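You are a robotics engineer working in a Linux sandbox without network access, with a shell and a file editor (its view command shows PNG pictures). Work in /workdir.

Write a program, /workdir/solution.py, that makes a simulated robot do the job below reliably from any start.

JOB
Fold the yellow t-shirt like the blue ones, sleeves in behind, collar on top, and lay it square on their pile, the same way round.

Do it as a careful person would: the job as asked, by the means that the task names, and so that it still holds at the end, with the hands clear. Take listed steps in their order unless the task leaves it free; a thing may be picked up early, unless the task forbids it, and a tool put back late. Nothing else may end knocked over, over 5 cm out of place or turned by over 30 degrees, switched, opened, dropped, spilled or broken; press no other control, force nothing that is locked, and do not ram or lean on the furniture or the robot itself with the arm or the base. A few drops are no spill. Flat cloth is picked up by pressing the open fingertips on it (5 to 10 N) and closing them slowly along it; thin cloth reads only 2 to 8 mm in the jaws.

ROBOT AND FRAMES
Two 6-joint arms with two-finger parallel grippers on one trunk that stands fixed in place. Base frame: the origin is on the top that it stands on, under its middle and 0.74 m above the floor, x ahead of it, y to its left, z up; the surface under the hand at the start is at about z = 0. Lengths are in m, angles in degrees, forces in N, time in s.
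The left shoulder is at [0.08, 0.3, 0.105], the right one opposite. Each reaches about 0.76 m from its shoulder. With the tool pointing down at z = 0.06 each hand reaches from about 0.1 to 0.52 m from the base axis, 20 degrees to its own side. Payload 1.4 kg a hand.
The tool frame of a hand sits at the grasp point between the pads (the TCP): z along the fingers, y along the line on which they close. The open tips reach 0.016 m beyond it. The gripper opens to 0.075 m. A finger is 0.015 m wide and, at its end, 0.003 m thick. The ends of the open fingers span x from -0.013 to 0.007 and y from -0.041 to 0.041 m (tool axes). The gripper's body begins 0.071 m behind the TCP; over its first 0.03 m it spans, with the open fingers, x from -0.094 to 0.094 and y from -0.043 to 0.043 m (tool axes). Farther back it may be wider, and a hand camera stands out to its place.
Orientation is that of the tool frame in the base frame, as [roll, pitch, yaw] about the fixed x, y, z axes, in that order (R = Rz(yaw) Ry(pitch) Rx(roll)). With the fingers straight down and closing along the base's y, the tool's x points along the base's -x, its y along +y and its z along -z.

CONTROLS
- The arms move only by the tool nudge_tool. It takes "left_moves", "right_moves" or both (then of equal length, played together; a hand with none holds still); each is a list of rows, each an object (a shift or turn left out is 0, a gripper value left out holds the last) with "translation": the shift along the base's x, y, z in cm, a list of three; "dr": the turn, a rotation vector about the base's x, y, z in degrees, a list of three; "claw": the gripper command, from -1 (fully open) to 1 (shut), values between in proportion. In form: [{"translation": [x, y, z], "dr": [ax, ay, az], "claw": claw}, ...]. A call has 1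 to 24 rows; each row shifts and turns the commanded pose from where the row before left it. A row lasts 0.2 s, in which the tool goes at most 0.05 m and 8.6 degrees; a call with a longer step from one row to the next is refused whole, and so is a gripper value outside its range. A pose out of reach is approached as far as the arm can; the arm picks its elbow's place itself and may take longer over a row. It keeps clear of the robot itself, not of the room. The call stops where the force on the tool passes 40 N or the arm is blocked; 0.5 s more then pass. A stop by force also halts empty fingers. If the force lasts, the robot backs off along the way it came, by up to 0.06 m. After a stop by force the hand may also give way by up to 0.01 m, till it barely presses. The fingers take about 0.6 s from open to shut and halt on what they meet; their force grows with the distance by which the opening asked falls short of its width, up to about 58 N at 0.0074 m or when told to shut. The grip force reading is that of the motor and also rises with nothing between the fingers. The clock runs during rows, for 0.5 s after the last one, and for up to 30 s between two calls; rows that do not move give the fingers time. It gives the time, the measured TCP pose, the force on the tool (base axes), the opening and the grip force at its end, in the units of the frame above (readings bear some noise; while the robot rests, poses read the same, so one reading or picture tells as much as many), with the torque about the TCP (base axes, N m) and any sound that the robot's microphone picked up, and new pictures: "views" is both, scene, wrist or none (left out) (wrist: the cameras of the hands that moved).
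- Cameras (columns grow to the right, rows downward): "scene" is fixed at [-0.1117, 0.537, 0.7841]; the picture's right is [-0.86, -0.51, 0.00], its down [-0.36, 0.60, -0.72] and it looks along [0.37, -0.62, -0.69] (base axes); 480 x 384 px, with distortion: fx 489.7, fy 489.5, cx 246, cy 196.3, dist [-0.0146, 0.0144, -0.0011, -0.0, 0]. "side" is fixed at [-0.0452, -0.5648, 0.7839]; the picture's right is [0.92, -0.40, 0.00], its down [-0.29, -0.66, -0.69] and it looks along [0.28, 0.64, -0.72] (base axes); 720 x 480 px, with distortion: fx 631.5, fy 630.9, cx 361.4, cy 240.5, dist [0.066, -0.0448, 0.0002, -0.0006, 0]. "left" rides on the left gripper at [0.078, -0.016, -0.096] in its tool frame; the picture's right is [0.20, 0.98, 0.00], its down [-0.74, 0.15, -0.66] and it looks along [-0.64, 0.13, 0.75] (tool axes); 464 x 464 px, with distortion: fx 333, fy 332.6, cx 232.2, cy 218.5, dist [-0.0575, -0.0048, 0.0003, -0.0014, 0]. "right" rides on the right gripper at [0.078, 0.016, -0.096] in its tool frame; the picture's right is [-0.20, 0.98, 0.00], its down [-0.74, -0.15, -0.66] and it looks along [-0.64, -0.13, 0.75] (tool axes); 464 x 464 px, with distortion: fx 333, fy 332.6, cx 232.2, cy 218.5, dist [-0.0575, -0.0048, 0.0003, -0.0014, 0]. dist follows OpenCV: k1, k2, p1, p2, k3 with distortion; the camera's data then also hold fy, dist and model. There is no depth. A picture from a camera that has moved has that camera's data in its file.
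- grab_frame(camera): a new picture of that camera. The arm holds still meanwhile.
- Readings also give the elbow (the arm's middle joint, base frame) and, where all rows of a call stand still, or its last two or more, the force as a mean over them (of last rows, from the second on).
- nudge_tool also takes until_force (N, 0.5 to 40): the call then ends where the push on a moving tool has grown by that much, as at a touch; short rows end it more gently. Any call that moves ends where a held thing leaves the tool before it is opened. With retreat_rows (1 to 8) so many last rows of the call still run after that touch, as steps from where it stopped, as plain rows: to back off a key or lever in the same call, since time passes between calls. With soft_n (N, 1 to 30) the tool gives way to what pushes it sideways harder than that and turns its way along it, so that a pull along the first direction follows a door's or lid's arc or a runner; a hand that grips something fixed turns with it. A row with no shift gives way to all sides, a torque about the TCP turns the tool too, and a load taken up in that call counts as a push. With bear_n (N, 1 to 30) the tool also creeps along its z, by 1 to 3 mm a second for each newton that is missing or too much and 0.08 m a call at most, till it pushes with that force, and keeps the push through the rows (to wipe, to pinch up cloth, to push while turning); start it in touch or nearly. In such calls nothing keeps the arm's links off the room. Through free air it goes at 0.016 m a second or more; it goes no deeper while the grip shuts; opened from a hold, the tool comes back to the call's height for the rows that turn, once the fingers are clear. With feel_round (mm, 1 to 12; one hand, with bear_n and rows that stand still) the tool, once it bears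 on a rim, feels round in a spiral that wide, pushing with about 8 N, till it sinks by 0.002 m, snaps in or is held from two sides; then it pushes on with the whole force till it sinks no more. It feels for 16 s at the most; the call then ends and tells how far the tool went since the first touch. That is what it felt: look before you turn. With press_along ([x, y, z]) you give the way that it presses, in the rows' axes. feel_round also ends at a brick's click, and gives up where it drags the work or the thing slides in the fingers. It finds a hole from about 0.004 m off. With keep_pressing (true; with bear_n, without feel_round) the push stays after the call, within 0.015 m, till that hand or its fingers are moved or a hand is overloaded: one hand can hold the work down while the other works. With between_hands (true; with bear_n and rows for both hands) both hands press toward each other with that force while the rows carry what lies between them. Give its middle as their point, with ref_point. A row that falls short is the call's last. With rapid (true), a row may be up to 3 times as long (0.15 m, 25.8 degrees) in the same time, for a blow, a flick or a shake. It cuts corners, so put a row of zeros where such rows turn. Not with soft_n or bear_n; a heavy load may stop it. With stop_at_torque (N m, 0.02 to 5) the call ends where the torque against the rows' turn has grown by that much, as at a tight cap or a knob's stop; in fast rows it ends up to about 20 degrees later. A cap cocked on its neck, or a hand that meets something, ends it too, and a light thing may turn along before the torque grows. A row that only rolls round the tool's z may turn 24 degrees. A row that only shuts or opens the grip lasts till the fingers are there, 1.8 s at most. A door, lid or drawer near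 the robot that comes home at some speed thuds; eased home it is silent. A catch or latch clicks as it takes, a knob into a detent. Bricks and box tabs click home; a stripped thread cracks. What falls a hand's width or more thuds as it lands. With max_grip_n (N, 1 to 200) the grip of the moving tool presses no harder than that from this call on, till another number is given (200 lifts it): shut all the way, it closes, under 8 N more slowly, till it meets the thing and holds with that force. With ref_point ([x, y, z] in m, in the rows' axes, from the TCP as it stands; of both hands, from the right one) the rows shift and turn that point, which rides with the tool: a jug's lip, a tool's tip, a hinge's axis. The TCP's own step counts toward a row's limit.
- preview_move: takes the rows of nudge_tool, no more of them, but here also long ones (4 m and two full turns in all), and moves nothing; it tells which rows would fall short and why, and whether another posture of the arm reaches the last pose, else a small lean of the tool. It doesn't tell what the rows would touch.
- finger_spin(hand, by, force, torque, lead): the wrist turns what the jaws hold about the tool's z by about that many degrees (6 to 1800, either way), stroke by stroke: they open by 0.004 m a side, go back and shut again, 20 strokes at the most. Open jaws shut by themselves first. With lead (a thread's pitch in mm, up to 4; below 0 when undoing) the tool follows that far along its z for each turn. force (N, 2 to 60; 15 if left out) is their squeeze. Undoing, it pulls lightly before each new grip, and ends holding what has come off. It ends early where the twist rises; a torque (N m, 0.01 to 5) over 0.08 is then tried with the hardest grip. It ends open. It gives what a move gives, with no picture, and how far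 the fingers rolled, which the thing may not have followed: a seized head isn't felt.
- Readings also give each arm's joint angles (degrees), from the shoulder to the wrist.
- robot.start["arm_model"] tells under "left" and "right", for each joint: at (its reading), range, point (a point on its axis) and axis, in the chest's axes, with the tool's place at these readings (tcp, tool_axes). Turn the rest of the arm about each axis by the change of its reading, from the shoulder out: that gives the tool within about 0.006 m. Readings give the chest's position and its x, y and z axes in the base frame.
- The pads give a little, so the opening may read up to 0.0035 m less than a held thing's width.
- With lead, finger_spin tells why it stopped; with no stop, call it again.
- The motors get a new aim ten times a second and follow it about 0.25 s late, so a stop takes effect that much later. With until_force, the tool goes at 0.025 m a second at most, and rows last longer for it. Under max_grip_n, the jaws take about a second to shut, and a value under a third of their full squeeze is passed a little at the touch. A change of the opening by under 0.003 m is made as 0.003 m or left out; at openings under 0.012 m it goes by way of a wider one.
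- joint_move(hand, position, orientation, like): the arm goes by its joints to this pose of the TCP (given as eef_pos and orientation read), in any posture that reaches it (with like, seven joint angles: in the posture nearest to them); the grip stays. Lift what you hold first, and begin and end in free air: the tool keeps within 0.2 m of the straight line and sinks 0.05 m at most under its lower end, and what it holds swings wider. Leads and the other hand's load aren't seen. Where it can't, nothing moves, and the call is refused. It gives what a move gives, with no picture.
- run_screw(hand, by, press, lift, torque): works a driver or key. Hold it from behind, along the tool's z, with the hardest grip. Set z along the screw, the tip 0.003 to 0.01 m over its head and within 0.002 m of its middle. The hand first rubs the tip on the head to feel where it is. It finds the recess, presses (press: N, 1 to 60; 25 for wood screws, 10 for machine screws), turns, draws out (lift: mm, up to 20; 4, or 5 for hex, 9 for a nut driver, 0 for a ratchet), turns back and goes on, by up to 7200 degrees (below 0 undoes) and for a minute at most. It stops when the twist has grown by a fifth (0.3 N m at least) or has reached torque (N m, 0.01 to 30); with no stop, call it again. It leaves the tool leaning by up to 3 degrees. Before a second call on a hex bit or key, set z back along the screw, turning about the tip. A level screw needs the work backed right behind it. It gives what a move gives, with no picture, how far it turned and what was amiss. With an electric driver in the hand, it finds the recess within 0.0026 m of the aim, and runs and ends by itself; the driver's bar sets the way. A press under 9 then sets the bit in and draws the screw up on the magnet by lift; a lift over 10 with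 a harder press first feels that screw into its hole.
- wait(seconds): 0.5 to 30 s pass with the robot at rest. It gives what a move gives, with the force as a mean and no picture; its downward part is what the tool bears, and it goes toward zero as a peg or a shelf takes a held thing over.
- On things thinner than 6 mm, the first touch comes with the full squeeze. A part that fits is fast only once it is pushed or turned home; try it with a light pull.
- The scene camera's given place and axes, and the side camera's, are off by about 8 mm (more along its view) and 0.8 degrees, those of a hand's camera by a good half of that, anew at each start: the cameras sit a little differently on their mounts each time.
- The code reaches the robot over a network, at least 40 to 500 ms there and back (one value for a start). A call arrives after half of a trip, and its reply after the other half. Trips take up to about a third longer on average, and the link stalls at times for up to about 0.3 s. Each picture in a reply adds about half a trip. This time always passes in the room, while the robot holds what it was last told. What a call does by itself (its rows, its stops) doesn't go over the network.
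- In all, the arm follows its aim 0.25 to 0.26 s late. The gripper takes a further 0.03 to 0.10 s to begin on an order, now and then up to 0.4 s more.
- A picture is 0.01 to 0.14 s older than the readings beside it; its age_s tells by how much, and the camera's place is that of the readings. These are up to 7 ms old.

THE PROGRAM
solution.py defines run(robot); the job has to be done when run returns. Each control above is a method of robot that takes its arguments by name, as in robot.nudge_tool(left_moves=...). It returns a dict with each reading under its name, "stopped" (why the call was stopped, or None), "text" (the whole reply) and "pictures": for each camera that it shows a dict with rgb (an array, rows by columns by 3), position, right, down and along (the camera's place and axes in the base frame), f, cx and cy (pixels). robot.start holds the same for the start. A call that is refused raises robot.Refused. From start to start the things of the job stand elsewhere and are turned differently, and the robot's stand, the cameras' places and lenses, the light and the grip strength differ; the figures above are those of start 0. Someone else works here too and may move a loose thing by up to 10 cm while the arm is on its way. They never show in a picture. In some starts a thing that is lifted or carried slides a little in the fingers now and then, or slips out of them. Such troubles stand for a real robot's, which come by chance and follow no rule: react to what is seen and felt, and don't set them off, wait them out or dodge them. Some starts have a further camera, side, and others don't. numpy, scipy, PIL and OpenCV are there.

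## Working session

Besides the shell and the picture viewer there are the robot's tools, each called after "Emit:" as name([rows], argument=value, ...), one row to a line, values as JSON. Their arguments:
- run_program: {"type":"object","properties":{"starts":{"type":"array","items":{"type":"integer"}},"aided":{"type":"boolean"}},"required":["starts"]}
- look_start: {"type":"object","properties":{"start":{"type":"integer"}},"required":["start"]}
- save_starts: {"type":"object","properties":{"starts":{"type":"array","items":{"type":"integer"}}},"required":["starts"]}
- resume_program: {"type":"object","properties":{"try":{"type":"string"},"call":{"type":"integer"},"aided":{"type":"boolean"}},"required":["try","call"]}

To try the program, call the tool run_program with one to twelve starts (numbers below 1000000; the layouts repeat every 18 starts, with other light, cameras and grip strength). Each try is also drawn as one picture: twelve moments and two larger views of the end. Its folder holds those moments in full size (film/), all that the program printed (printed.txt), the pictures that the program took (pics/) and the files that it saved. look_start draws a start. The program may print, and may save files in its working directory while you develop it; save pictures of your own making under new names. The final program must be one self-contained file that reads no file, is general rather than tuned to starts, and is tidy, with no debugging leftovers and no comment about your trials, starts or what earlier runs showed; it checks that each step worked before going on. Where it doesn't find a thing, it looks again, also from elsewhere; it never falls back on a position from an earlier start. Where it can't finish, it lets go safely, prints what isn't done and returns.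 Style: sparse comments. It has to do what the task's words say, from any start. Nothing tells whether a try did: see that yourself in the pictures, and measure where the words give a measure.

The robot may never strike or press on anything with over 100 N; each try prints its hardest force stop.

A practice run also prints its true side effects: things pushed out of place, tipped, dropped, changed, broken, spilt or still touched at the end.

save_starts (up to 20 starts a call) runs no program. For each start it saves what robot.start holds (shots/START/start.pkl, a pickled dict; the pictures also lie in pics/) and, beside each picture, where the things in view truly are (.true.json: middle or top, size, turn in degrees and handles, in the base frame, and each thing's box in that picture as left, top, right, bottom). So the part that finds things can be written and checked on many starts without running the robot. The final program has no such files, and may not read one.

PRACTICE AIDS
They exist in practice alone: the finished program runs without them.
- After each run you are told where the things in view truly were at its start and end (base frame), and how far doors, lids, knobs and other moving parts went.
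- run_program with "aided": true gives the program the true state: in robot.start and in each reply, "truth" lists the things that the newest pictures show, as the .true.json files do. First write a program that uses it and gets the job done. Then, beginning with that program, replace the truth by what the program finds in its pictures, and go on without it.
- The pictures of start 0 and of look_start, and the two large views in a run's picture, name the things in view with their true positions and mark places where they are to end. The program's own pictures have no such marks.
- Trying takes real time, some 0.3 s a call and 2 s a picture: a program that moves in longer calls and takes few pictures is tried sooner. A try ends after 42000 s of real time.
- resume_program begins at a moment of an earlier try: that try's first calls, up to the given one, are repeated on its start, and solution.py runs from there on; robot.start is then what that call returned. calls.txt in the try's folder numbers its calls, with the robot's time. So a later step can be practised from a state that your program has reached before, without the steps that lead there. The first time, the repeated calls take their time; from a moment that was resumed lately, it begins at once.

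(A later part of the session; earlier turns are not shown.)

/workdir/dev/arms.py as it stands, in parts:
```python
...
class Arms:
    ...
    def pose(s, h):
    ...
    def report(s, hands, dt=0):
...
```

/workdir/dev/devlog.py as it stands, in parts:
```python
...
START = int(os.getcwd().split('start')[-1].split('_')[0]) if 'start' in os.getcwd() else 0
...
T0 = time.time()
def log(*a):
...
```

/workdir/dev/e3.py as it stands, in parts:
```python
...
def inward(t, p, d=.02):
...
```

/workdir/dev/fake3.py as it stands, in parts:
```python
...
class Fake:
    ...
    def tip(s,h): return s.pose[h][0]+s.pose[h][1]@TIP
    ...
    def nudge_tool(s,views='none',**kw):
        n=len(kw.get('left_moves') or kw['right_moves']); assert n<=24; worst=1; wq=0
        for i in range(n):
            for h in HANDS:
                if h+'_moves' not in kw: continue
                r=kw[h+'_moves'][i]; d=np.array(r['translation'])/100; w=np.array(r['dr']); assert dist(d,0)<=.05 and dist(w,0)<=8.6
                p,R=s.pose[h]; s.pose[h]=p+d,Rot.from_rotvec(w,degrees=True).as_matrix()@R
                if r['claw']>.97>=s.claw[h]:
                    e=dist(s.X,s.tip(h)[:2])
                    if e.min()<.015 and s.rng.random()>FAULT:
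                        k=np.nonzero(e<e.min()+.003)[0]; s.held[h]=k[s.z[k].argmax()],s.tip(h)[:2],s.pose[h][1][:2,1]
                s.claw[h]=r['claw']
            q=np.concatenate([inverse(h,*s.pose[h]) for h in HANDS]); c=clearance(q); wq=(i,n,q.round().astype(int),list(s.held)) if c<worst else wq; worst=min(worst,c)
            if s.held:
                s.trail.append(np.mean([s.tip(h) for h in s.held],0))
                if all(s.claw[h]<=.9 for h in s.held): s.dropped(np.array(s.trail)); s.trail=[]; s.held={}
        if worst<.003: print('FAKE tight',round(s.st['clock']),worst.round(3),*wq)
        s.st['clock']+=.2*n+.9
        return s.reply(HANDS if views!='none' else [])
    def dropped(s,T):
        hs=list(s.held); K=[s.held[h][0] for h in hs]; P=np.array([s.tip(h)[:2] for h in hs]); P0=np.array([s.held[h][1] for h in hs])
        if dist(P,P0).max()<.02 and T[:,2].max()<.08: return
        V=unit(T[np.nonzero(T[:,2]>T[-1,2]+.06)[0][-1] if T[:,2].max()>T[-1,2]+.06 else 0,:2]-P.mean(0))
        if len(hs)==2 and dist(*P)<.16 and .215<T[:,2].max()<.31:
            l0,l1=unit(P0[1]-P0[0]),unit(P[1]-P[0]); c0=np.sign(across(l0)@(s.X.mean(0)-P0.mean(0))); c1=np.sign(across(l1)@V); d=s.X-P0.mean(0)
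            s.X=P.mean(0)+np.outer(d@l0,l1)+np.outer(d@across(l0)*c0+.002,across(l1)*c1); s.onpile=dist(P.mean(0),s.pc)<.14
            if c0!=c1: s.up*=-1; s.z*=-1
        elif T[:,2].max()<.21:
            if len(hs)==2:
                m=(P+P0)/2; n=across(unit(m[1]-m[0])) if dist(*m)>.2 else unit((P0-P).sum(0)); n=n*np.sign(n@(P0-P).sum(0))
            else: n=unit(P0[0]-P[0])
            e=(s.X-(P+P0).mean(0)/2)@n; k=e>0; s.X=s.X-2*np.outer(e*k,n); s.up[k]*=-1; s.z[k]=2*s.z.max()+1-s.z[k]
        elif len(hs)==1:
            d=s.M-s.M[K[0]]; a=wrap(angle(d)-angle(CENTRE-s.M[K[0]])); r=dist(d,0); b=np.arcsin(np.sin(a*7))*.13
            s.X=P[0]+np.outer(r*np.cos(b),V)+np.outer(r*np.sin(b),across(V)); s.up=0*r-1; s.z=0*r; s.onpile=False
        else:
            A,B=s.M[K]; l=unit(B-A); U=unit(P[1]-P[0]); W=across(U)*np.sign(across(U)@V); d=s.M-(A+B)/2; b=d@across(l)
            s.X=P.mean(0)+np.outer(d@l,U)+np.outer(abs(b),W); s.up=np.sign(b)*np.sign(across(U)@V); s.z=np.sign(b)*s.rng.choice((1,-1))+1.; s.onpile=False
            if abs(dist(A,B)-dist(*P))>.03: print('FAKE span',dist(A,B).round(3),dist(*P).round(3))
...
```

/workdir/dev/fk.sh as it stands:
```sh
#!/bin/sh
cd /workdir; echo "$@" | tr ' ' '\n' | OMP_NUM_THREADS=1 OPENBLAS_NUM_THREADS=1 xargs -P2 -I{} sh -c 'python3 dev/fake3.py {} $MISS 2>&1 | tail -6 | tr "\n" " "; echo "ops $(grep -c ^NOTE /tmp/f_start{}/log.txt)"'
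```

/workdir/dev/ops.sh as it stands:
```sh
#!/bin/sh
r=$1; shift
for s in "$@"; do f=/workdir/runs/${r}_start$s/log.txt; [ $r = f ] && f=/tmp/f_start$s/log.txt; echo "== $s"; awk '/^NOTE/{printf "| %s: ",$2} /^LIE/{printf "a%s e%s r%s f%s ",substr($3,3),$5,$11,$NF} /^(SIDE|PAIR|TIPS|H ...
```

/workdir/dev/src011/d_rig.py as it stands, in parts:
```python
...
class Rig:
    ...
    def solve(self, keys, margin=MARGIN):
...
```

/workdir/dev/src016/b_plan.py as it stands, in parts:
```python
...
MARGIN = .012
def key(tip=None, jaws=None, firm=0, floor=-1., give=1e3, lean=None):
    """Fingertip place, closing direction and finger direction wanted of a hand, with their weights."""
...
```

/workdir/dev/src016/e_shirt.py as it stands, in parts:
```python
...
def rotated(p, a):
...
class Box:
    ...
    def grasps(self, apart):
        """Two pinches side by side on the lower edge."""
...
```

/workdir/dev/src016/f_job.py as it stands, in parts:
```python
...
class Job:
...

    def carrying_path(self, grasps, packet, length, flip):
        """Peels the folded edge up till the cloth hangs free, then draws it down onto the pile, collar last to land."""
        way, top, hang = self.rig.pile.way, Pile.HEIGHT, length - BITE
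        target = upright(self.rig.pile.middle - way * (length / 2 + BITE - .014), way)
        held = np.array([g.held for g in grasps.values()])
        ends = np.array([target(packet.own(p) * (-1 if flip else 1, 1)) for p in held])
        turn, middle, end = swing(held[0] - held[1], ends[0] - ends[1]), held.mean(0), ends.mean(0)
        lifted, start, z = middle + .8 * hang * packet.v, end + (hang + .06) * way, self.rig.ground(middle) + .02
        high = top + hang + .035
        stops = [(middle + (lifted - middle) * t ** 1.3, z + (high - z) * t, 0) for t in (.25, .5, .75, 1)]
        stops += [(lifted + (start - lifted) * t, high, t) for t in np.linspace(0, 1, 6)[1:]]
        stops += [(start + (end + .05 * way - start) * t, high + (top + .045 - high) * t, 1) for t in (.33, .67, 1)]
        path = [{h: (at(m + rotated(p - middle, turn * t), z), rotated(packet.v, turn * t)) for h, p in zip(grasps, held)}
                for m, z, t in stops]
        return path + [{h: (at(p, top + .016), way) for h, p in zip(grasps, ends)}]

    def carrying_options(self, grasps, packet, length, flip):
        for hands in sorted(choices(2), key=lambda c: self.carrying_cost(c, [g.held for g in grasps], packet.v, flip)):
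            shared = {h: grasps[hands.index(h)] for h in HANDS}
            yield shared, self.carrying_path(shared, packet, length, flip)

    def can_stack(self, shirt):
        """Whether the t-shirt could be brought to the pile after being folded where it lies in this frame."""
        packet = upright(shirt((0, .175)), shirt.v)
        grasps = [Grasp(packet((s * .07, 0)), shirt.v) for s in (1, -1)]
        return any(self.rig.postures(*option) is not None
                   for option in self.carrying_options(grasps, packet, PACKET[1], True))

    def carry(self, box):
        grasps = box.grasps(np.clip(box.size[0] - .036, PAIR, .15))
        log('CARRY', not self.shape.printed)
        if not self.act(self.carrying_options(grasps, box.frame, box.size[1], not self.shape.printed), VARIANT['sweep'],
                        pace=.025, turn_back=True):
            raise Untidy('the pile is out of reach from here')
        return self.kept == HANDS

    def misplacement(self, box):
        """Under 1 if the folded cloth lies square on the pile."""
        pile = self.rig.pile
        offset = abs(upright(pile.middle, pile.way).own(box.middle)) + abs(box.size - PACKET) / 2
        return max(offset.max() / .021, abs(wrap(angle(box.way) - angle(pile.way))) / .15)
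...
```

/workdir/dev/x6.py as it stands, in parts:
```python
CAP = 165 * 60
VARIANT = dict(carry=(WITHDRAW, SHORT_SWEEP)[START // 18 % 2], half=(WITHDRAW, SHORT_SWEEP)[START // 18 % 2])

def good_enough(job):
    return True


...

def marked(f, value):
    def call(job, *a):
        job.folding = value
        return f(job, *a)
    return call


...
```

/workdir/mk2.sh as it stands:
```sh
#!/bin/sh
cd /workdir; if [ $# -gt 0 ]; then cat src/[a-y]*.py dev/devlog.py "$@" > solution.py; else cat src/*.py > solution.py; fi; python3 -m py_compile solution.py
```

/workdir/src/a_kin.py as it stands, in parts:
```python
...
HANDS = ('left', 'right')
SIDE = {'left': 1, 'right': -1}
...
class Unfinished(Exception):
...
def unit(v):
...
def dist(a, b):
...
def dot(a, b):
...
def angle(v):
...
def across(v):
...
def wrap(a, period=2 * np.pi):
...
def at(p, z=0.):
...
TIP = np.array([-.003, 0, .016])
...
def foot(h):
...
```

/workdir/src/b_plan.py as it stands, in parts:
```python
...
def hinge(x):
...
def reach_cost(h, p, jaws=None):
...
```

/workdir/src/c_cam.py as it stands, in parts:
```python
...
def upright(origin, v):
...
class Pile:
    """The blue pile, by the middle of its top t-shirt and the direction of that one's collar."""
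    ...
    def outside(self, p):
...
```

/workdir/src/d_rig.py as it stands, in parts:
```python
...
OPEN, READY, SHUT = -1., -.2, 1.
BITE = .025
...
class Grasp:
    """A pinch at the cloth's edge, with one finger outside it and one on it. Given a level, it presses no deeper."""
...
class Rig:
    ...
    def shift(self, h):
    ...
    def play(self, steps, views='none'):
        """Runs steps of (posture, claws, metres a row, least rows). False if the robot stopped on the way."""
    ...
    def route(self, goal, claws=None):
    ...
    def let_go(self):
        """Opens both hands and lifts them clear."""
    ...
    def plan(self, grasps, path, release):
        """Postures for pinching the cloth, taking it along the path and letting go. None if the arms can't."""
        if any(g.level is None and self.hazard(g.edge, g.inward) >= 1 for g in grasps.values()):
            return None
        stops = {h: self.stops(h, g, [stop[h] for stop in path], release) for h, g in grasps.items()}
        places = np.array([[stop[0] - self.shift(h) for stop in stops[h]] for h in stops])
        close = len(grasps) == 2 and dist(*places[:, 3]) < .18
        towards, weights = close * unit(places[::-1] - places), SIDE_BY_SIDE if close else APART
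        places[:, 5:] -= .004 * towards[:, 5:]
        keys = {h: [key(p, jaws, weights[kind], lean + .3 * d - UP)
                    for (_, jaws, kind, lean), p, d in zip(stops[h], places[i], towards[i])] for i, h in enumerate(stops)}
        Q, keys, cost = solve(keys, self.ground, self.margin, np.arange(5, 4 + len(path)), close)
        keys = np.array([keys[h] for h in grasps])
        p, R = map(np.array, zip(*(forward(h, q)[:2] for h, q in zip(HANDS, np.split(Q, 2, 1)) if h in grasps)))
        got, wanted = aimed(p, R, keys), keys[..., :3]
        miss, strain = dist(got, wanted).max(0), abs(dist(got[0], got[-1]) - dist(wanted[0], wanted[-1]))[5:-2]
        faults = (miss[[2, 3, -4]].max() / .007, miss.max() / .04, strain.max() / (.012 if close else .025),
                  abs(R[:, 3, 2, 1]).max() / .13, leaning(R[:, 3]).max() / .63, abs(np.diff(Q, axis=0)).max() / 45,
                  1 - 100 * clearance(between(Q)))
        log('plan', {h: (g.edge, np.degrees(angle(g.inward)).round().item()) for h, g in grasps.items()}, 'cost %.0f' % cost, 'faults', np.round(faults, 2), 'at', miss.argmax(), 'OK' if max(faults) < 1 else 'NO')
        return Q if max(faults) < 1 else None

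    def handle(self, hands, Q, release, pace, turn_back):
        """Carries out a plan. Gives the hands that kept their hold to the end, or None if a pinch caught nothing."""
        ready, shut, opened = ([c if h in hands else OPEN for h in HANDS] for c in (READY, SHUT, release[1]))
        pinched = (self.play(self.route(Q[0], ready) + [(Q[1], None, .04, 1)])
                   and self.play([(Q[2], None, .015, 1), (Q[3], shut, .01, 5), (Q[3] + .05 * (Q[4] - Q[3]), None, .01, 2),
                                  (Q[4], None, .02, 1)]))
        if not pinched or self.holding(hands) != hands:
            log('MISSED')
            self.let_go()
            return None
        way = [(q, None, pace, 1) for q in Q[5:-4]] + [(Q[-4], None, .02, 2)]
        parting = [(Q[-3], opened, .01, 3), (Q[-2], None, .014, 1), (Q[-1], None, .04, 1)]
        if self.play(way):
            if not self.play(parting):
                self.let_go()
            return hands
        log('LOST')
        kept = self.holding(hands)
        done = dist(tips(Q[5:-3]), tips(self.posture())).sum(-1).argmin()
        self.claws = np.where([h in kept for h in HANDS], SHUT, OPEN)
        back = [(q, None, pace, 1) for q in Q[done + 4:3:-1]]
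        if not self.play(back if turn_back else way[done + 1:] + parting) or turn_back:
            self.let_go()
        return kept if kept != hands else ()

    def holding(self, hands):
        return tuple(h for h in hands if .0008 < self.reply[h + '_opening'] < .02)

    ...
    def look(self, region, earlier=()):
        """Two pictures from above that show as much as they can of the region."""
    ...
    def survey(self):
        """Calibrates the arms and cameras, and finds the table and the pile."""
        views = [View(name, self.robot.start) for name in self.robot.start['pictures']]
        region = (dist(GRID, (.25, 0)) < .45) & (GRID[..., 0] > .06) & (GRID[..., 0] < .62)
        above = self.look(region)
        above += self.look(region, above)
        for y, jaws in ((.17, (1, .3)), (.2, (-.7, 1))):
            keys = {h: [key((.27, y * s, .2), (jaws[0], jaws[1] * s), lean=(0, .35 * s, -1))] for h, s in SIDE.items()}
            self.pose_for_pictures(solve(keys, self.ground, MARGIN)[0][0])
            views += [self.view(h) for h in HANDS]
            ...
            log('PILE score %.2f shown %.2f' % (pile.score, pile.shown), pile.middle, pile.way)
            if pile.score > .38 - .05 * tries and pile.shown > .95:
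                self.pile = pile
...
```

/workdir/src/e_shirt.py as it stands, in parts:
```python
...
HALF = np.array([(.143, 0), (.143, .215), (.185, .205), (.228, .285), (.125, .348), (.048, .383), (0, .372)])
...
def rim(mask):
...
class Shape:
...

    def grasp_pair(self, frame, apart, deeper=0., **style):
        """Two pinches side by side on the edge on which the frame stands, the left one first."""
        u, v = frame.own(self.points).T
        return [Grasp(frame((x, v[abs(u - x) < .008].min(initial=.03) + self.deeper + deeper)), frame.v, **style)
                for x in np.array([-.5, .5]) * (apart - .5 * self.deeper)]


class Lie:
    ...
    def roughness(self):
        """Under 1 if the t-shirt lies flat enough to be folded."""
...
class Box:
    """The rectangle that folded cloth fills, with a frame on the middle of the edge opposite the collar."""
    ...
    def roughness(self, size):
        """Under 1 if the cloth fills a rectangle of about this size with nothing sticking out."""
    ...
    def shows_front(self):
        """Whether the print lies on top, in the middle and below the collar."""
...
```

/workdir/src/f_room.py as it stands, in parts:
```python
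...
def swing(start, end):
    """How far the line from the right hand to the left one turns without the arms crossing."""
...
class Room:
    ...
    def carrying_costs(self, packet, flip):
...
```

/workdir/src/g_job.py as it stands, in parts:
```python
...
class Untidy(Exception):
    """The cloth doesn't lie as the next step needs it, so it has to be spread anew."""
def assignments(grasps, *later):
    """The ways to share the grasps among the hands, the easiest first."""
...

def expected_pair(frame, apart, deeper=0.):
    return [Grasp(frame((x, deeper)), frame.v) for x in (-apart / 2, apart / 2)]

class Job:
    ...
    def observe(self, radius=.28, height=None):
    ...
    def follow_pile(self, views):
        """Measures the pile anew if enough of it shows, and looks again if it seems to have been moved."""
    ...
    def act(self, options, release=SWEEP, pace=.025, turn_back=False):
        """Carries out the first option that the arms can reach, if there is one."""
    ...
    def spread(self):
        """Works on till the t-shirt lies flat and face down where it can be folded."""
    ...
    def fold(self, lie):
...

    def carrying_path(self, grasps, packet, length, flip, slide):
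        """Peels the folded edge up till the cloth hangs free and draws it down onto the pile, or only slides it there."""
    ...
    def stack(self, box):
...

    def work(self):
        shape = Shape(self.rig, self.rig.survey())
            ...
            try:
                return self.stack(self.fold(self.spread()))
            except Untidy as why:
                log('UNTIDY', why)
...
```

```bash
cd /workdir; python3 - <<'E'
s=open('src/d_rig.py').read()
s=s.replace("abs(np.diff(Q, axis=0)).max() / 45","abs(np.diff(Q, axis=0)).max() / 60")
s=s.replace('''    def holding(self, hands):''','''    def slide(self, start, end, turn, level):
        """Sets the open fingertips of one hand on the cloth and moves it along with them."""
        h = min(HANDS, key=lambda h: reach_cost(h, start) + dist(start, foot(h)[:2]))
        jaws = rotated(across(unit(start - foot(h)[:2])), -turn / 2)
        stops = ((0, .09, LOOSE), (0, .03, PINCH), (0, 0, PINCH), (1, 0, PINCH), (1, .03, PINCH), (1, .09, LOOSE))
        keys = [key(at(start + t * (end - start), level + z) - self.shift(h), rotated(jaws, t * turn), APART[kind])
                for t, z, kind in stops]
        Q = solve({h: keys}, self.ground, self.margin)[0]
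        if not (self.play(self.route(Q[0], [OPEN, OPEN]) + [(Q[1], None, .04, 1), (Q[2], None, .008, 1)])
                and self.play([(Q[3], None, .006, 4)]) and self.play([(Q[4], None, .015, 1), (Q[5], None, .04, 1)])):
            self.let_go()

    def holding(self, hands):''')
open('src/d_rig.py','w').write(s)
s=open('src/g_job.py').read()
a=s.index("    def carrying_path("); b=s.index("    def work(self)")
s=s[:a]+'''    def carrying_path(self, grasps, packet, length, flip):
        """Peels the folded edge up till the cloth hangs free, then draws it down onto the pile."""
        pile, top, hang = self.rig.pile, Pile.HEIGHT, length - BITE
        target = upright(pile.frame((0, .003 - length / 2)), pile.way)
        held = np.array([g.pinched for g in grasps.values()])
        ends = np.array([target(packet.own(p) * (-1 if flip else 1, 1)) for p in held])
        turn, middle, end = swing(held[0] - held[1], ends[0] - ends[1]), held.mean(0), ends.mean(0)
        lifted, start, high = middle + .8 * hang * packet.v, end + (hang + .06) * pile.way, top + hang + .035
        stops = [(middle + (lifted - middle) * t ** 1.3, .02 + (high - .02) * t, 0) for t in (.25, .5, .75, 1)]
        stops += [(lifted + (start - lifted) * t, high, t) for t in (.2, .4, .6, .8, .96, 1, 1)]
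        stops += [(start + (end + .05 * pile.way - start) * t, high + (top + .045 - high) * t, 1) for t in (.33, .67, 1)]
        path = [{h: (at(m + rotated(p - middle, turn * t), z), rotated(packet.v, turn * t)) for h, p in zip(grasps, held)}
                for m, z, t in stops]
        return path + [{h: (at(p, top + .018), pile.way) for h, p in zip(grasps, ends)}]

    def carrying_options(self, grasps, packet, length, flip):
        for cost, s in sorted(zip(self.room.carrying_costs(packet, flip), (1, -1))):
            shared = dict(zip(HANDS, grasps[::s]))
            if cost < 250:
                yield shared, self.carrying_path(shared, packet, length, flip)

    def carry(self, box):
        """Takes the folded cloth to the pile, turning it over if it lies face down."""
        rig = self.rig
        for _ in range(5):
            report(self, box)
            if box.roughness(PACKET - (.01, 0)) > 1.4 or self.shape.printed and not box.shows_front():
                break
            region = rig.pile.outside(GRID) < .05
            views = rig.look(region)
            self.follow_pile(views + rig.look(region, views))
            pairs = [self.shape.grasp_pair(box.frame, apart) for apart in (np.clip(box.size[0] - .034, PAIR, .15), PAIR - .006)]
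            options = (option for pair in pairs
                       for option in self.carrying_options(pair, box.frame, box.size[1], not self.shape.printed))
            log('CARRY', not self.shape.printed)
            if not self.act(options, VARIANT['carry'], turn_back=True):
                break
            if self.kept == HANDS:
                return
            self.observe(.2, .014)
            box = Box(self.shape, box.way)
        raise Untidy('the folded t-shirt was not brought to the pile')

    def inspect(self):
        """The cloth on the pile, and a measure that is under 1 if it lies square there."""
        self.place = self.rig.pile.middle
        self.observe(.2, Pile.HEIGHT + .014)
        pile = self.rig.pile
        box = Box(self.shape, pile.way)
        turn = abs(wrap(angle(box.way) - angle(pile.way)))
        edges = abs(pile.frame.own(box.middle)) + abs(box.size * (1 + .5 * turn) - PACKET) / 2
        report(self, box, 'mis %.2f' % max(edges.max() / .018, turn / .11))
        return box, max(edges.max() / .018, turn / .11)

    def square_up(self):
        """Shifts and turns the cloth on the pile till it lies square."""
        experiments(self)
        for tries in range(6):
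            box, off = self.inspect()
            pile, rough = self.rig.pile, box.roughness(PACKET)
            if not box.shows_front() or rough > 1.3 or pile.outside(box.middle) > -.03 or off < 1 and rough > 1.1:
                break
            if off < 1 + .1 * hinge(tries - 2) and rough <= 1.1:
                return
            log('SLIDE')
            self.rig.slide(box.middle, pile.middle, wrap(angle(pile.way) - angle(box.way)), Pile.HEIGHT + .004)
        raise Untidy('the folded t-shirt does not lie neatly on the pile')

'''+s[b:]
s=s.replace("                return self.stack(self.fold(self.spread()))\n","                self.carry(self.fold(self.spread()))\n                return self.square_up()\n")
open('src/g_job.py','w').write(s)
s=open('src/e_shirt.py').read()
s=s.replace("deeper=0., **style):","deeper=0.):").replace("frame.v, **style)","frame.v)")
open('src/e_shirt.py','w').write(s)

s=open('dev/x6.py').read()
s=s.replace('''def good_enough(job):
    return True
''','''def report(job, box, *more):
    pile = job.rig.pile
    log('PACKET', pile.frame.own(box.middle), box.size, 'turn %.0f filled %.2f jut %.3f wrinkles %.0f' % (np.degrees(wrap(angle(box.way) - angle(pile.way))), box.filled, box.jut, 1000 * job.shape.wrinkles),
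        'rough %.2f' % box.roughness(PACKET), *more, 'print', len(job.shape.print) and box.frame.own(job.shape.print.mean(0)))


def tug(job, box, goal, turn):
    """One hand pinches the rim and pulls."""
    shape, rho = job.shape, .074
    P, want = shape.rim - box.middle, np.r_[goal - box.middle, turn * rho]
    A = np.stack([np.stack([1 + 0 * P[:, 0], 0 * P[:, 0]], -1), np.stack([0 * P[:, 0], 1 + 0 * P[:, 0]], -1), across(P) / rho], 1)
    F = np.linalg.pinv(A) @ want
    left = dist(np.einsum('nij,nj->ni', A, F), want)
    w = F + (dot(across(P), F) / rho ** 2)[:, None] * across(P)
    cost = left + .01 * hinge(dot(unit(w), shape.inward) + .3) + (P @ box.way > .045) + .002 * np.minimum(*(reach_cost(h, shape.rim, shape.inward) for h in HANDS))
    i = cost.argmin()
    g = Grasp(shape.rim[i], shape.inward[i], Pile.HEIGHT + .002, .012)
    log('TUG at', box.frame.own(g.edge), 'by', w[i] @ np.c_[box.frame.u, box.frame.v], 'left %.3f' % left[i])
    job.act(((hands, [{h: (at(g.pinched + t * w[i], .06), rotated(g.inward, t * turn)) for h in hands} for t in (.5, 1)]) for hands in assignments([g])), VARIANT['carry'], .012)


def experiments(job):
    if 'f_start' in os.getcwd() and START < 100:
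        return
    s = 1 if START % 2 else -1
    levels = (.008, .001)[::s]
    for kind, level, offset, twist in (('rub', levels[0], (0, 0), 0), ('rub', levels[1], (s * .012, .012), .2 * s), ('tug', 0, (0, 0), 0), ('rub', levels[0], (-s * .012, -.012), -.2 * s)):
        box, off = job.inspect()
        pile = job.rig.pile
        if box.roughness(PACKET) > 2 or pile.outside(box.middle) > -.02 or time.time() - T0 > CAP + 2400:
            return
        goal, turn = pile.frame(offset), wrap(angle(pile.way) + twist - angle(box.way))
        log('EXP', kind, level, 'by', (goal - box.middle) @ np.c_[pile.frame.u, pile.frame.v], 'turn %.0f' % np.degrees(turn))
        if kind == 'rub':
            job.rig.slide(box.middle, goal, turn, Pile.HEIGHT + level)
        else:
            tug(job, box, goal, turn)
''')
s=s.replace("""
def marked(""","""
def timed_slide(slide):
    def call(rig, *a):
        if time.time() - T0 > CAP + 2700:
            raise Unfinished('time')
        return slide(rig, *a)
    return call


Rig.slide = timed_slide(Rig.slide)


def marked(""")
open('dev/x6.py','w').write(s)

s=open('dev/fake3.py').read()
s=s.replace("""        if dist(P,P0).max()<.02 and T[:,2].max()<.08: return
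""","""        if T[:,2].max()<.085 and s.onpile: s.X=s.X+(P-P0).mean(0); return
        if dist(P,P0).max()<.02 and T[:,2].max()<.08: return
        if len(hs)==2 and dist(*P)<.16 and T[:,2].max()<.21:
            k=np.nonzero(T[:,2]>.04)[0][0]; n=unit(T[k,:2]-P.mean(0)); d=max(0,((T[:k,:2]-P0.mean(0))@n).max()); s.X=s.X+d*n; P0=P0+d*n
""")
s=s.replace("""                s.claw[h]=r['claw']
""","""                if s.onpile and r['claw']<-.9 and max(s.tip(h)[2],(p+R@TIP)[2])<.052 and dist(s.tip(h)[:2],s.pc)<.08:
                    s.X=s.tip(h)[:2]+rotated(s.X-(p+R@TIP)[:2],wrap(angle(s.pose[h][1][:2,1])-angle(R[:2,1])))
                s.claw[h]=r['claw']
""")
s=s.replace("s.X=P.mean(0)+np.outer(d@l0,l1)+np.outer(d@across(l0)*c0+.002,across(l1)*c1);","s.X=P.mean(0)+rotated(np.outer(d@l0,l1)+np.outer(d@across(l0)*c0+.002,across(l1)*c1),s.rng.normal()*.12);")
open('dev/fake3.py','w').write(s)
s=open('dev/ops.sh').read()
s=s.replace("(SIDE|PAIR|TIPS|HALF|CARRY|MISSED|LOST)","(SIDE|PAIR|TIPS|HALF$|CARRY|MISSED|LOST|MIDDLE|SLIDE)").replace("(UNTIDY|ON PILE|BOX|PILE MOVED)","(UNTIDY|ON PILE|PACKET|BOX|PILE MOVED|EXP|TUG)")
open('dev/ops.sh','w').write(s)
E
./mk2.sh dev/x6.py && dev/fk.sh 0 1 2 3 100 101; dev/ops.sh f 0 1 2 3 100 101 | cut -c1-1500
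```

```text
done 8 START 1 clock 300 cpu 69 u [-0.077  0.123] v [-0.104  0.123] collar [0.016 0.084] up 1.0 top True ops 10
done 16 START 0 clock 514 cpu 106 u [-0.083  0.106] v [-0.096  0.12 ] collar [0.013 0.086] up 1.0 top True ops 18
FAKE tight 206 0.002 9 20 [34  2 81 72 67 90 47 -4 91 65 83 72] [] done 8 START 2 clock 308 cpu 77 u [-0.077  0.117] v [-0.096  0.112] collar [0.02  0.076] up 1.0 top True ops 11
done 7 START 3 clock 259 cpu 67 u [-0.085  0.106] v [-0.098  0.107] collar [0.009 0.071] up 1.0 top True ops 9
done 8 START 100 clock 353 cpu 73 u [-0.082  0.113] v [-0.108  0.106] collar [0.015 0.069] up 1.0 top True ops 13
done 8 START 101 clock 358 cpu 71 u [-0.084  0.116] v [-0.1    0.127] collar [0.009 0.088] up 1.0 top True ops 13
== 0
| 0: a031 e23.0 r7.26 f0 | 1: a034 e18.6 r6.99 f0 TIPS span0.411 | 2: a090 e1.9 r4.27 f1 SIDE | 3: a122 e6.5 r0.76 f-1 SIDE | 4: (plans 3) a118 e4.0 r0.47 f-1 FOLD | 5: (plans 5) FOLD | 6: BOX 0.198 0.371 filled 0.98 jut 0.009 wrinkles 0 HALF | 7: (plans 2) PACKET  0.051 -0.111 0.198 0.2   turn 160 filled 0.98 jut 0.008 wrinkles 0 rough 1.08 print 0 UNTIDY the folded t-shirt was not brought to the pile | 8: a038 e17.7 r6.63 f0 | 9: a020 e20.9 r8.14 f0 TIPS | 10: a038 e18.9 r6.86 f0 TIPS span0.430 | 11: a089 e1.9 r4.45 f0 SIDE | 12: a118 e3.9 r0.46 f-1 FOLD | 13: (plans 5) FOLD | 14: BOX 0.189 0.371 filled 1.00 jut 0.008 wrinkles 0 HALF | 15: (plans 2) PACKET  0.041 -0.106 0.191 0.202 turn 164 filled 0.99 jut 0.007 wrinkles 0 rough 0.78 print 0 CARRY | 16: PACKET -0.002  0.006 0.175 0.198 turn 7 filled 1.00 jut 0.007 wrinkles 2 rough 0.45 mis 1.11 print -0.001  0.058 SLIDE | 17: PACKET  0.005 -0.001 0.185 0.2   turn 3 filled 1.00 jut 0.007 wrinkles 2 rough 0.55 mis 0.77 print -0.005  0.06  
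== 1
| 0: a031 e22.5 r7.25 f0 | 1: a037 e18.6 r6.86 f0 TIPS span0.430 | 2: a074 e3.7 r6.12 f0 SIDE | 3: a119 e1.9 r0.31 f1 SIDE | 4: a118 e2.1 r0.69 f-1 FOLD | 5: (plans 5) FOLD | 6: BOX 0.183 0.373 filled 1.00 jut 0.008 wrinkles 0 HALF | 7: (plans 2) PACKET  0.244 -0.104 0.182 0.206 turn 155 filled 1.00 jut 0.005 wrinkles 0 rough 0.70 print 0 CARRY | 8: PACKET 0.013 0.007 0.193 0.197 turn 0 filled 0.99 jut 0.007 wrinkles 1 rough 0.88 mis 1.29 print -0.005  0.058 SLIDE | 9: PACKET -0.005  0.001 0.181 0.195 turn -1 filled 1.00 jut 0.007 wrinkles 2 rough 0.44 mis 0.55 print -0.     0.055 
== 2
| 0: a031 e23.2 r7.28 f0 | 1: a038 e18.5 r6.86 f0 TIPS span0.430 | 2: a077 e2.5 r6.12 f0 SIDE | 3: a118 e2.9 r0.38 f1 SIDE | 4: a118 e3.5 r0.53 f-1 FOLD | 5: (plans 5) FOLD | 6: BOX 0.184 0.372 filled 1.00 jut 0.008 wrinkles 0 HALF | 7: (plans 2) PACKET 0.181 0.098 0.182 0.19  turn 27 filled 1.00 jut 0.008 wrinkles 2 rough 0.50 print -0.     0.046 CARRY | 8: PACKET -0.019  0.003 0.179 0.181 turn 18 filled 1.00 jut 0.007 wrinkles 2 rough 0.45 mis 2.78 print -0.002  0.042 SLIDE | 9: PACKET 0.004 0.002 0.184 0.182 turn 7 filled 1.00 jut 0.008 wrinkles 2 rough 0.54 mis 1.19 print -0.004  0.042 SLIDE | 10: PACKET -0.002  0.001 0.18  0.183 turn 2 filled 1.00 jut 0.006 wrinkles 2 rough 0.39 mis 0.46 print -0.003  0.042 
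== 3
| 0: a031 e23.1 r7.26 f0 | 1: a035 e18.8 r6.93 f0 TIPS span0.427 | 2: a081 e4.4 r4.64 f0 SIDE | 3: a119 e2.4 r0.29 f-1 FOLD | 4: (plans 5) FOLD | 5: BOX 0.187 0.373 filled 1.00 jut 0.008 wrinkles 0 HALF | 6: (plans 2) PACKET 0.189 0.113 0.186 0.191 turn -158 filled 1.00 jut 0.007 wrinkles 2 rough 0.58 print -0.     0.049 CARRY | 7: PACKET -0.017  0.009 0.176 0.186 turn 13 filled 1.00 jut 0.010 wrinkles 2 rough 0.65 mis 1.98 print -0.001  0.044 SLIDE | 8: PACKET 0.003 0.002 0.182 0.188 turn 3 filled 1.00 jut 0.005 wrinkles 2 rough 0.42 mis 0.58 print -0.002  0.045 
== 100
| 0: a031 e23.0 r7.25 f0 | 1: a036 e18.7 r6.87 f0 TIPS span0.426 | 2: a089 e1.6 r3.34 f1 SIDE | 3: a117 e4.0 r0.59 f-1 FOLD | 4: (plans 5) FOLD | 5: BOX 0.185 0.379 filled 1.00 jut 0.012 wrinkles 0 HALF | 6: (plans 2) PACKET 0.033 0.222 0.179 0.196 turn 179 filled 1.00 jut 0.008 wrinkles 0 rough 0.56 print 0 CARRY | 7: PACKET -0.012  0.012 0.172 0.193 turn 11 filled 1.00 jut 0.005 wrinkles 2 rough 0.33 mis 1.75 print -0.005  0.048 EXP rub 0.001 by  0.012 -0.012 turn -11 | 8: PACKET 0.002 0.003 0.18  0.194 turn 3 filled 0.99 jut 0.009 wrinkles 2 rough 0.57 mis 0.48 print -0.006  0.048 EXP rub 0.008 by -0.014  0.009 turn -14 | 9: PACKET -0.016  0.014 0.174 0.196 turn -9 filled 0.99 jut 0.008 wrinkles 2 rough 0.52 mis 1.37 print -0.007  0.049 EXP tug 0 by  0.016 -0.014 turn 9 TUG at  0.084 -0.002 by 0.032 0.001 left 0.000 | 10: PACKET 0.018 0.01  0.176 0.197 turn -8 filled 0.99 jut 0.007 wrinkles 2 rough 0.50 mis 1.46 print -0.008  0.048 EXP rub 0.001 by -0.006 -0.022 turn 19 | 11: PACKET  0.017 -0.016 0.182 0.188 turn 6 filled 1.00 jut 0.007 wrinkles 2 rough 0.44 mis 1.49 print -0.005  0.048 SLIDE | 12: PACKET -0.001  0.002 0.18  0.193 turn 1 filled 0.99 jut 0.007 wrinkles 2 rough 0.46 mis 0.33 print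 -0.004  0.048 
== 101
| 0: a031 e21.3 r7.25 f0 | 1: a036 e18.2 r6.86 f0 TIPS span0.430 | 2: a088 e1.6 r4.27 f0 SIDE | 3: a119 e2.2 r0.46 f-1 FOLD | 4: (plans 5) FOLD | 5: BOX 0.183 0.374 filled 1.00 jut 0.007 wrinkles 0 HALF | 6: (plans 2) PACKET  0.127 -0.245 0.184 0.203 turn 138 filled 1.00 jut 0.007 wrinkles 0 rough 0.60 print 0 CARRY | 7: PACKET 0.024 0.005 0.188 0.197 turn -9 filled 0.99 jut 0.006 wrinkles 1 rough 0.66 mis 2.21 print -0.002  0.056 EXP rub 0.008 by -0.024 -0.005 turn 9 | 8: PACKET -0.004 -0.    0.182 0.196 turn -2 filled 0.99 jut 0.006 wrinkles 2 rough 0.42 mis 0.58 print -0.001  0.057 EXP rub 0.001 by 0.016 0.012 turn 13 | 9: PACKET 0.012 0.011 0.18  0.197 turn 8 filled 1.00 jut 0.007 wrinkles 2 rough 0.48 mis 1.27 print -0.001  0.056 EXP tug 0 by -0.012 -0.011 turn -8 TUG at -0.066 -0.001 by -0.027  0.    left 0.000 | 10: PACKET -0.015  0.006 0.18  0.196 turn 8 filled 1.00 jut 0.007 wrinkles 2 rough 0.47 mis 1.40 print -0.     0.057 EXP rub 0.008 by  0.003 -0.018 turn -19 | 11: PACKET -0.01 -0.01 0.181 0.198 turn -7 filled 0.99 jut 0.007 wrinkles 2 rough 0.44 mis 1.13 print 0.    0.057 SLIDE | 12: PACKET -0.002 -0.001 0.182 0.196 turn 2 filled 1.00 jut 0.010 wrinkles 2 rough 0.69 mis 0.51 print -0.003  0.056 
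```

```bash
cd /workdir; grep -h -E "reach|meet|blocked|force" runs/016_*/log.txt | grep -v PREVIEW | sed -E 's/.*op [0-9.]+ [0-9]+ //' | cut -c1-200 | sed -E 's/[0-9.]+/N/g' | sort | uniq -c | sort -rn | head; grep -h -o -E "(left|right)[^.]*(short|reach)[^.]*" runs/016_start180/calls.txt | head -3; head -c 600 runs/016_start180/calls.txt; grep -c LOST runs/016_*/log.txt | tr '\n' ' '
```

```text
      1 stopped in row N (left hand): the arm was blocked (forearm on the other arm); the commanded pose is now the measured one
      1 right hand would fall short: row N (row N: the arm would meet the oth
      1 right hand would fall short: row N (row N: the arm would meet the 
      1 right hand would fall short: row N (row N: the arm would meet the
      1 right hand would fall short: row N (row N: the arm would meet
1 5.3 s nudge_tool
2 8.2 s nudge_tool
3 14.3 s nudge_tool
4 16.3 s nudge_tool
5 22.2 s nudge_tool
6 32.8 s nudge_tool
7 36.1 s nudge_tool
8 38.7 s preview_move
9 44.3 s nudge_tool
10 47.7 s nudge_tool
11 53.7 s nudge_tool
12 59.5 s nudge_tool
13 60.8 s nudge_tool
14 66.6 s nudge_tool
15 68.2 s nudge_tool
16 71.6 s nudge_tool
17 75.7 s nudge_tool
18 78.4 s preview_move
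19 84.0 s nudge_tool
20 87.4 s nudge_tool
21 93.3 s nudge_tool
22 99.0 s nudge_tool
23 100.4 s nudge_tool
24 106.3 s nudge_tool
25 107.9 s nudge_tool
26 111.4 s nudge_tool
27 115.4 s nudge_tool
28 118.4 s preview_move
29 124.0 s runs/016_start180/log.txt:1 runs/016_start182/log.txt:0 runs/016_start185/log.txt:0 runs/016_start188/log.txt:0 runs/016_start193/log.txt:0 runs/016_start196/log.txt:0 runs/016_start199/log.txt:0 runs/016_start202/log.txt:0 runs/016_start205/log.txt:0 runs/016_start208/log.txt:0 runs/016_start212/log.txt:0 runs/016_start215/log.txt:1 
```

```bash
cd /workdir; grep -l -E "out of reach|fell short|falls short" runs/*/log.txt runs/*/printed.txt 2>/dev/null | head -20; grep -h -E "out of reach|fell short|falls short" runs/0{02,03,04,06,07,08,09,10,11,12,13}*/log.txt runs/*/printed.txt 2>/dev/null | grep -v PREVIEW | sed -E 's/.*op [0-9.]+ [0-9]+ //' | sed -E 's/[0-9.]+/N/g' | cut -c1-260 | sort | uniq -c | sort -rn | head -8; grep -B2 -A1 LOST runs/016_start{180,215}/log.txt | cut -c1-330
```

```text
runs/008_start0/log.txt
runs/008_start20/log.txt
runs/008_start34/log.txt
runs/008_start37/log.txt
runs/008_start53/log.txt
runs/008_start7/log.txt
runs/011_start119/log.txt
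runs/011_start122/log.txt
runs/011_start134/log.txt
runs/011_start136/log.txt
runs/011_start66/log.txt
runs/014_start8/log.txt
runs/002_start0/printed.txt
runs/003_start0/printed.txt
runs/006_start1/printed.txt
runs/006_start10/printed.txt
runs/006_start12/printed.txt
runs/006_start13/printed.txt
runs/006_start14/printed.txt
runs/006_start15/printed.txt
     15 !! None ['left hand out of reach, approached as far as the arm can: row N (row N: the arm would meet the other arm; short by N m and N degrees)']
     14 !! None ["left hand out of reach, approached as far as the arm can: row N (row N: the arm would meet the robot's body; short by N m and N degrees)", "right hand out of reach, approached as far as the arm can: row N (row N: the arm would meet the robot's body; 
     10 !! None ['left hand out of reach, approached as far as the arm can: row N (row N: the arm would meet the other arm; short by N m and N degrees)', 'right hand out of reach, approached as far as the arm can: row N (row N: the arm would meet the other arm; short 
     10  left hand out of reach, approached as far as the arm can: row N (row N: the arm would meet the robot's body; short by N m and N degrees)
      8 !! None ['right hand out of reach, approached as far as the arm can: row N (row N: the arm would meet the other arm; short by N m and N degrees)']
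      8  right hand out of reach, approached as far as the arm can: row N (row N: the arm would meet the robot's body; short by N m and N degrees)
      6  left hand out of reach, approached as far as the arm can: row N (row N: joint N at its end (N is at the shoulder); short by N m and N degrees)
      5  left hand out of reach, approached as far as the arm can: row N (row N: the arm would meet the other arm; short by N m and N degrees)
runs/016_start180/log.txt-  10594 +110s t=699.3 n=12 l [0.361 0.049 0.071] F[ 0  2 -1] op 0.0130 58 r [ 0.223 -0.009  0.03 ] F[ 1 -3 -2] op 0.0022 46 
runs/016_start180/log.txt-  10704 +101s t=703.8 n=24 l [0.34  0.163 0.236] F[0 0 0] op 0.0000 44 r [0.195 0.098 0.206] F[0 0 0] op 0.0022 46 stopped in row 15 (left hand): the held thing left the tool; the commanded pose is now the measured one
runs/016_start180/log.txt:LOST
runs/016_start180/log.txt-  10805 + 83s t=707.6 n=14 l [0.377 0.056 0.078] F[ 3  1 -2] op 0.0750 0 r [0.229 0.003 0.056] F[-3 -4  6] op 0.0022 45 
--
runs/016_start215/log.txt-  6286 +106s t=361.2 n=12 l [0.323 0.171 0.033] F[-1  8 -8] op 0.0035 43 r [0.196 0.093 0.049] F[-1 -2  7] op 0.0165 50 
runs/016_start215/log.txt-  6393 +153s t=366.0 n=24 l [ 0.407 -0.033  0.024] F[-1  1 -1] op 0.0155 0 r [ 0.285 -0.101  0.053] F[-3  1 -2] op 0.0185 17 stopped in row 21 (left hand): the arm was blocked (forearm on the other arm); the commanded pose is now the measured one
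runs/016_start215/log.txt:LOST
runs/016_start215/log.txt-  6546 +120s t=369.2 n=12 l [ 0.441 -0.094  0.114] F[ 6 -6  2] op 0.0455 0 r [ 0.306 -0.181  0.129] F[-2 -1 -4] op 0.0450 0 
```

```bash
cd /workdir; python3 - <<'E'
s=open('src/d_rig.py').read()
s=s.replace("""        if self.play(way):
            if not""","""        if self.play(way):
            self.margin = MARGIN
            if not""")
open('src/d_rig.py','w').write(s)
E
./mk2.sh dev/x6.py && dev/fk.sh 13 14; rm -rf dev/src019; cp -r src dev/src019
```

```text
the pile of blue t-shirts was not found START 14 clock 33 cpu 13 u [-0.354 -0.127] v [-0.064  0.138] collar [-0.244  0.118] up -1.0 top True ops 0
FAKE tight 94 0.002 4 13 [ 84  31  95  37 106  48  14  35  88  62  90  -1] [] done 36 START 13 clock 1060 cpu 185 u [-0.089  0.117] v [-0.1    0.117] collar [0.008 0.077] up 1.0 top True ops 38
```

```bash
cd /workdir; dev/ops.sh f 13 | cut -c1-2500; grep PILE /tmp/f_start14/log.txt; grep -E "PILE|LANDING" /tmp/f_start13/log.txt | head -12
```

```text
== 13
| 0: a031 e23.0 r7.26 f0 | 1: a035 e18.4 r6.88 f0 TIPS span0.428 | 2: a090 e3.0 r3.34 f0 SIDE | 3: a119 e1.8 r0.40 f1 SIDE | 4: a120 e1.9 r0.28 f-1 FOLD | 5: (plans 5) FOLD | 6: BOX 0.183 0.373 filled 1.00 jut 0.008 wrinkles 0 HALF | 7: (plans 2) PACKET  0.358 -0.076 0.179 0.237 turn -70 filled 1.00 jut 0.010 wrinkles 0 rough 1.99 print 0 UNTIDY the folded t-shirt was not brought to the pile | 8: a045 e15.0 r6.49 f0 | 9: a022 e19.4 r7.99 f0 TIPS | 10: a037 e18.9 r6.71 f0 TIPS span0.429 | 11: a091 e1.8 r4.27 f0 SIDE | 12: a119 e1.9 r0.51 f1 SIDE | 13: a120 e1.9 r0.28 f-1 FOLD | 14: (plans 5) FOLD | 15: BOX 0.184 0.374 filled 1.00 jut 0.008 wrinkles 0 HALF | 16: (plans 2) PACKET  0.357 -0.076 0.18  0.237 turn -68 filled 1.00 jut 0.008 wrinkles 0 rough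 2.02 print 0 UNTIDY the folded t-shirt was not brought to the pile | 17: a045 e15.0 r6.49 f0 | 18: a022 e19.5 r8.00 f0 TIPS | 19: a038 e18.8 r6.68 f0 TIPS span0.430 | 20: a091 e1.8 r4.27 f0 SIDE | 21: a118 e1.9 r0.52 f1 SIDE | 22: a120 e1.9 r0.29 f-1 FOLD | 23: (plans 5) FOLD | 24: BOX 0.184 0.374 filled 1.00 jut 0.006 wrinkles 0 HALF | 25: (plans 2) PACKET  0.356 -0.074 0.178 0.238 turn -69 filled 1.00 jut 0.007 wrinkles 0 rough 2.03 print 0 UNTIDY the folded t-shirt was not brought to the pile | 26: a045 e15.0 r6.49 f0 | 27: a022 e19.4 r8.01 f0 TIPS | 28: a039 e18.9 r6.86 f0 TIPS span0.430 | 29: a090 e1.9 r3.34 f1 SIDE | 30: a116 e1.9 r1.43 f-1 SIDE SIDE | 31: (plans 2) a119 e1.8 r0.46 f-1 SIDE SIDE | 32: (plans 4) a118 e3.7 r0.65 f-1 FOLD | 33: (plans 5) FOLD | 34: BOX 0.182 0.387 filled 1.00 jut 0.014 wrinkles 0 HALF | 35: (plans 2) PACKET  0.258 -0.004 0.183 0.19  turn 71 filled 1.00 jut 0.006 wrinkles 0 rough 0.48 print 0 CARRY | 36: PACKET  0.033 -0.003 0.176 0.191 turn -22 filled 1.00 jut 0.007 wrinkles 2 rough 0.46 mis 3.57 print -0.003  0.049 SLIDE | 37: PACKET -0.001 -0.004 0.177 0.191 turn -4 filled 1.00 jut 0.006 wrinkles 2 rough 0.41 mis 0.63 print -0.004  0.049 
PILE score 0.60 shown 0.78 [0.25  0.404] [0.967 0.255]
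PILE score 0.62 shown 0.92 [0.25  0.404] [0.967 0.255]
PILE score 0.64 shown 0.93 [0.251 0.404] [0.967 0.255]
PILE score 0.65 shown 0.93 [0.249 0.404] [0.973 0.232]
PILE score 0.64 shown 1.00 [0.327 0.218] [0.994 0.108]
LANDING {1: np.float64(20.201209614451365), -1: np.float64(47.10774289864332)}
PILE score 0.34  moved [0.    0.001] turn 0
PILE score 0.63  moved [-0.    -0.001] turn 0
PILE score 0.41  moved [0. 0.] turn -2
PILE score 0.57  moved [-0.001  0.001] turn 1
PILE score 0.57  moved [0. 0.] turn 0
PILE score 0.32  moved [0.002 0.002] turn 0
PILE score 0.32  moved [0. 0.] turn 0
PILE score 0.33  moved [-0.001  0.001] turn 1
PILE score 0.33  moved [-0.    -0.001] turn 0
PILE score 0.59  moved [-0.001 -0.003] turn -0
```

```bash
cd /workdir; sed -i 's/if pile.score > .38 - .05 \* tries and pile.shown > .95:/if pile.score > .38 - .05 * tries and pile.shown > .95 - .08 * tries:/' src/d_rig.py; awk '/^NOTE 6/,/^NOTE 7/' /tmp/f_start13/log.txt | cut -c1-260
```

```text
NOTE 6 views 4 hidden 0 cpu 50 (0.23, 0.082)
FOLLOW [0. 0.] turn -0.00 misfit 0.11
BOX [0.183 0.373] filled 1.00 jut 0.008 wrinkles 0
HALVING hem 0.2 cost 24
plan {'left': (array([ 0.173, -0.066]), -60.0), 'right': (array([ 0.282, -0.002]), -60.0)} cost 238 faults [0.03 0.05 0.17 0.09 0.68 0.31 0.48] at 12 OK
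plan {'left': (array([ 0.29 , -0.015]), -60.0), 'right': (array([ 0.179, -0.076]), -60.0)} cost 66 faults [0.01 0.02 0.03 0.01 0.49 0.23 0.15] at 21 OK
    53 +  0s t=206.4 n=20 l [ 0.296 -0.023  0.045] F[ 0  1 -1] op 0.0450 0 r [ 0.178 -0.086  0.044] F[0 0 0] op 0.0450 0 
    53 +  0s t=209.7 n=12 l [ 0.298 -0.026  0.039] F[ 0  1 -1] op 0.0030 0 r [ 0.181 -0.089  0.038] F[0 0 0] op 0.0030 0 
    53 +  0s t=215.4 n=24 l [ 0.291 -0.008  0.143] F[ 0  1 -1] op 0.0030 0 r [ 0.171 -0.083  0.144] F[0 0 0] op 0.0030 0 
    53 +  0s t=218.3 n=10 l [ 0.352 -0.113  0.047] F[ 0  1 -1] op 0.0030 0 r [ 0.236 -0.19   0.046] F[0 0 0] op 0.0030 0 
    53 +  0s t=221.0 n=9 l [ 0.367 -0.14   0.155] F[ 0  1 -1] op 0.0281 0 r [ 0.25  -0.222  0.154] F[0 0 0] op 0.0281 0 
HALF
    53 +  0s t=224.7 n=14 l [0.198 0.024 0.377] F[ 0  1 -1] op 0.0750 0 r [ 0.187 -0.081  0.379] F[0 0 0] op 0.0750 0 
    54 +  0s t=227.0 n=7 l [0.334 0.053 0.371] F[ 0  1 -1] op 0.0750 0 r [ 0.293 -0.091  0.345] F[0 0 0] op 0.0750 0 
PILE score 0.33  moved [-0.001  0.001] turn 1
NOTE 7 views 4 hidden 0 cpu 57 (0.23, 0.082)
```

```bash
cd /workdir; sed -i 's/k=np.nonzero(T\[:,2\]>.04)\[0\]\[0\]/k=np.nonzero(T[:,2]>.065)[0][0]/' dev/fake3.py; ./mk2.sh dev/x6.py && dev/fk.sh 13 14; rm -rf dev/src019; cp -r src dev/src019
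```

```text
FAKE tight 94 0.002 4 13 [ 84  31  95  37 106  48  14  35  88  62  90  -1] [] FAKE tight 232 -0.001 13 19 [ 66  10  87  71 109 102  31  15  75  76  82  39] [] done 8 START 13 clock 269 cpu 61 u [-0.097  0.112] v [-0.104  0.13 ] collar [0.021 0.089] up 1.0 top True ops 9
done 8 START 14 clock 311 cpu 69 u [-0.079  0.11 ] v [-0.1    0.118] collar [0.022 0.083] up 1.0 top True ops 10
```

```bash
cd /workdir; cat dev/c53.py | head -40; OMP_NUM_THREADS=1 python3 dev/c53.py 2>&1 | tail -30
```

```text
exec(open('/workdir/dev/c50.py').read().split("if __name__")[0])
for kind in range(4):
    g=np.array([clearance(Q[r]) for k,Q,c,r,sh,w in S if k==kind and r<17]); print(kind,len(g),'first refused: my gap',np.percentile(g,(5,50,95,99,100)).round(3))
for a,Q in pickle.load(open('/tmp/q016.pkl','rb')):
    if Q is not None and a[0] in(180,196,215,208,193,188): print(*a[:3],a[4][0],'%.3f'%gaps_between(body('left',Q[3,:6]),body('right',Q[3,6:])).min(),end=' | ')
0 1088 first refused: my gap [-0.016 -0.006 -0.     0.002  0.007]
1 521 first refused: my gap [-0.02  -0.009 -0.001  0.004  0.009]
2 922 first refused: my gap [-0.026 -0.012  0.     0.006  0.011]
3 258 first refused: my gap [-0.021 -0.011  0.002  0.006  0.009]
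180 16 HALF ok 0.010 | 180 17 True LOST 0.000 | 180 18 True MISSED 0.038 | 180 19 True MISSED 0.039 | 188 9 HALF ok 0.032 | 188 10 True ok -0.004 | 188 11 True MISSED -0.012 | 193 9 HALF ok 0.016 | 193 10 True ok 0.001 | 193 11 False ok -0.002 | 196 10 HALF MISSED -0.007 | 196 11 HALF MISSED -0.006 | 196 12 HALF MISSED -0.004 | 196 13 HALF MISSED -0.002 | 208 5 HALF ok -0.003 | 208 6 True ok -0.003 | 208 7 False ok -0.008 | 208 8 True ok 0.060 | 215 8 HALF MISSED 0.003 | 215 9 HALF LOST 0.002 | 215 10 True MISSED 0.008 | 215 11 True ok 0.016 | 
```

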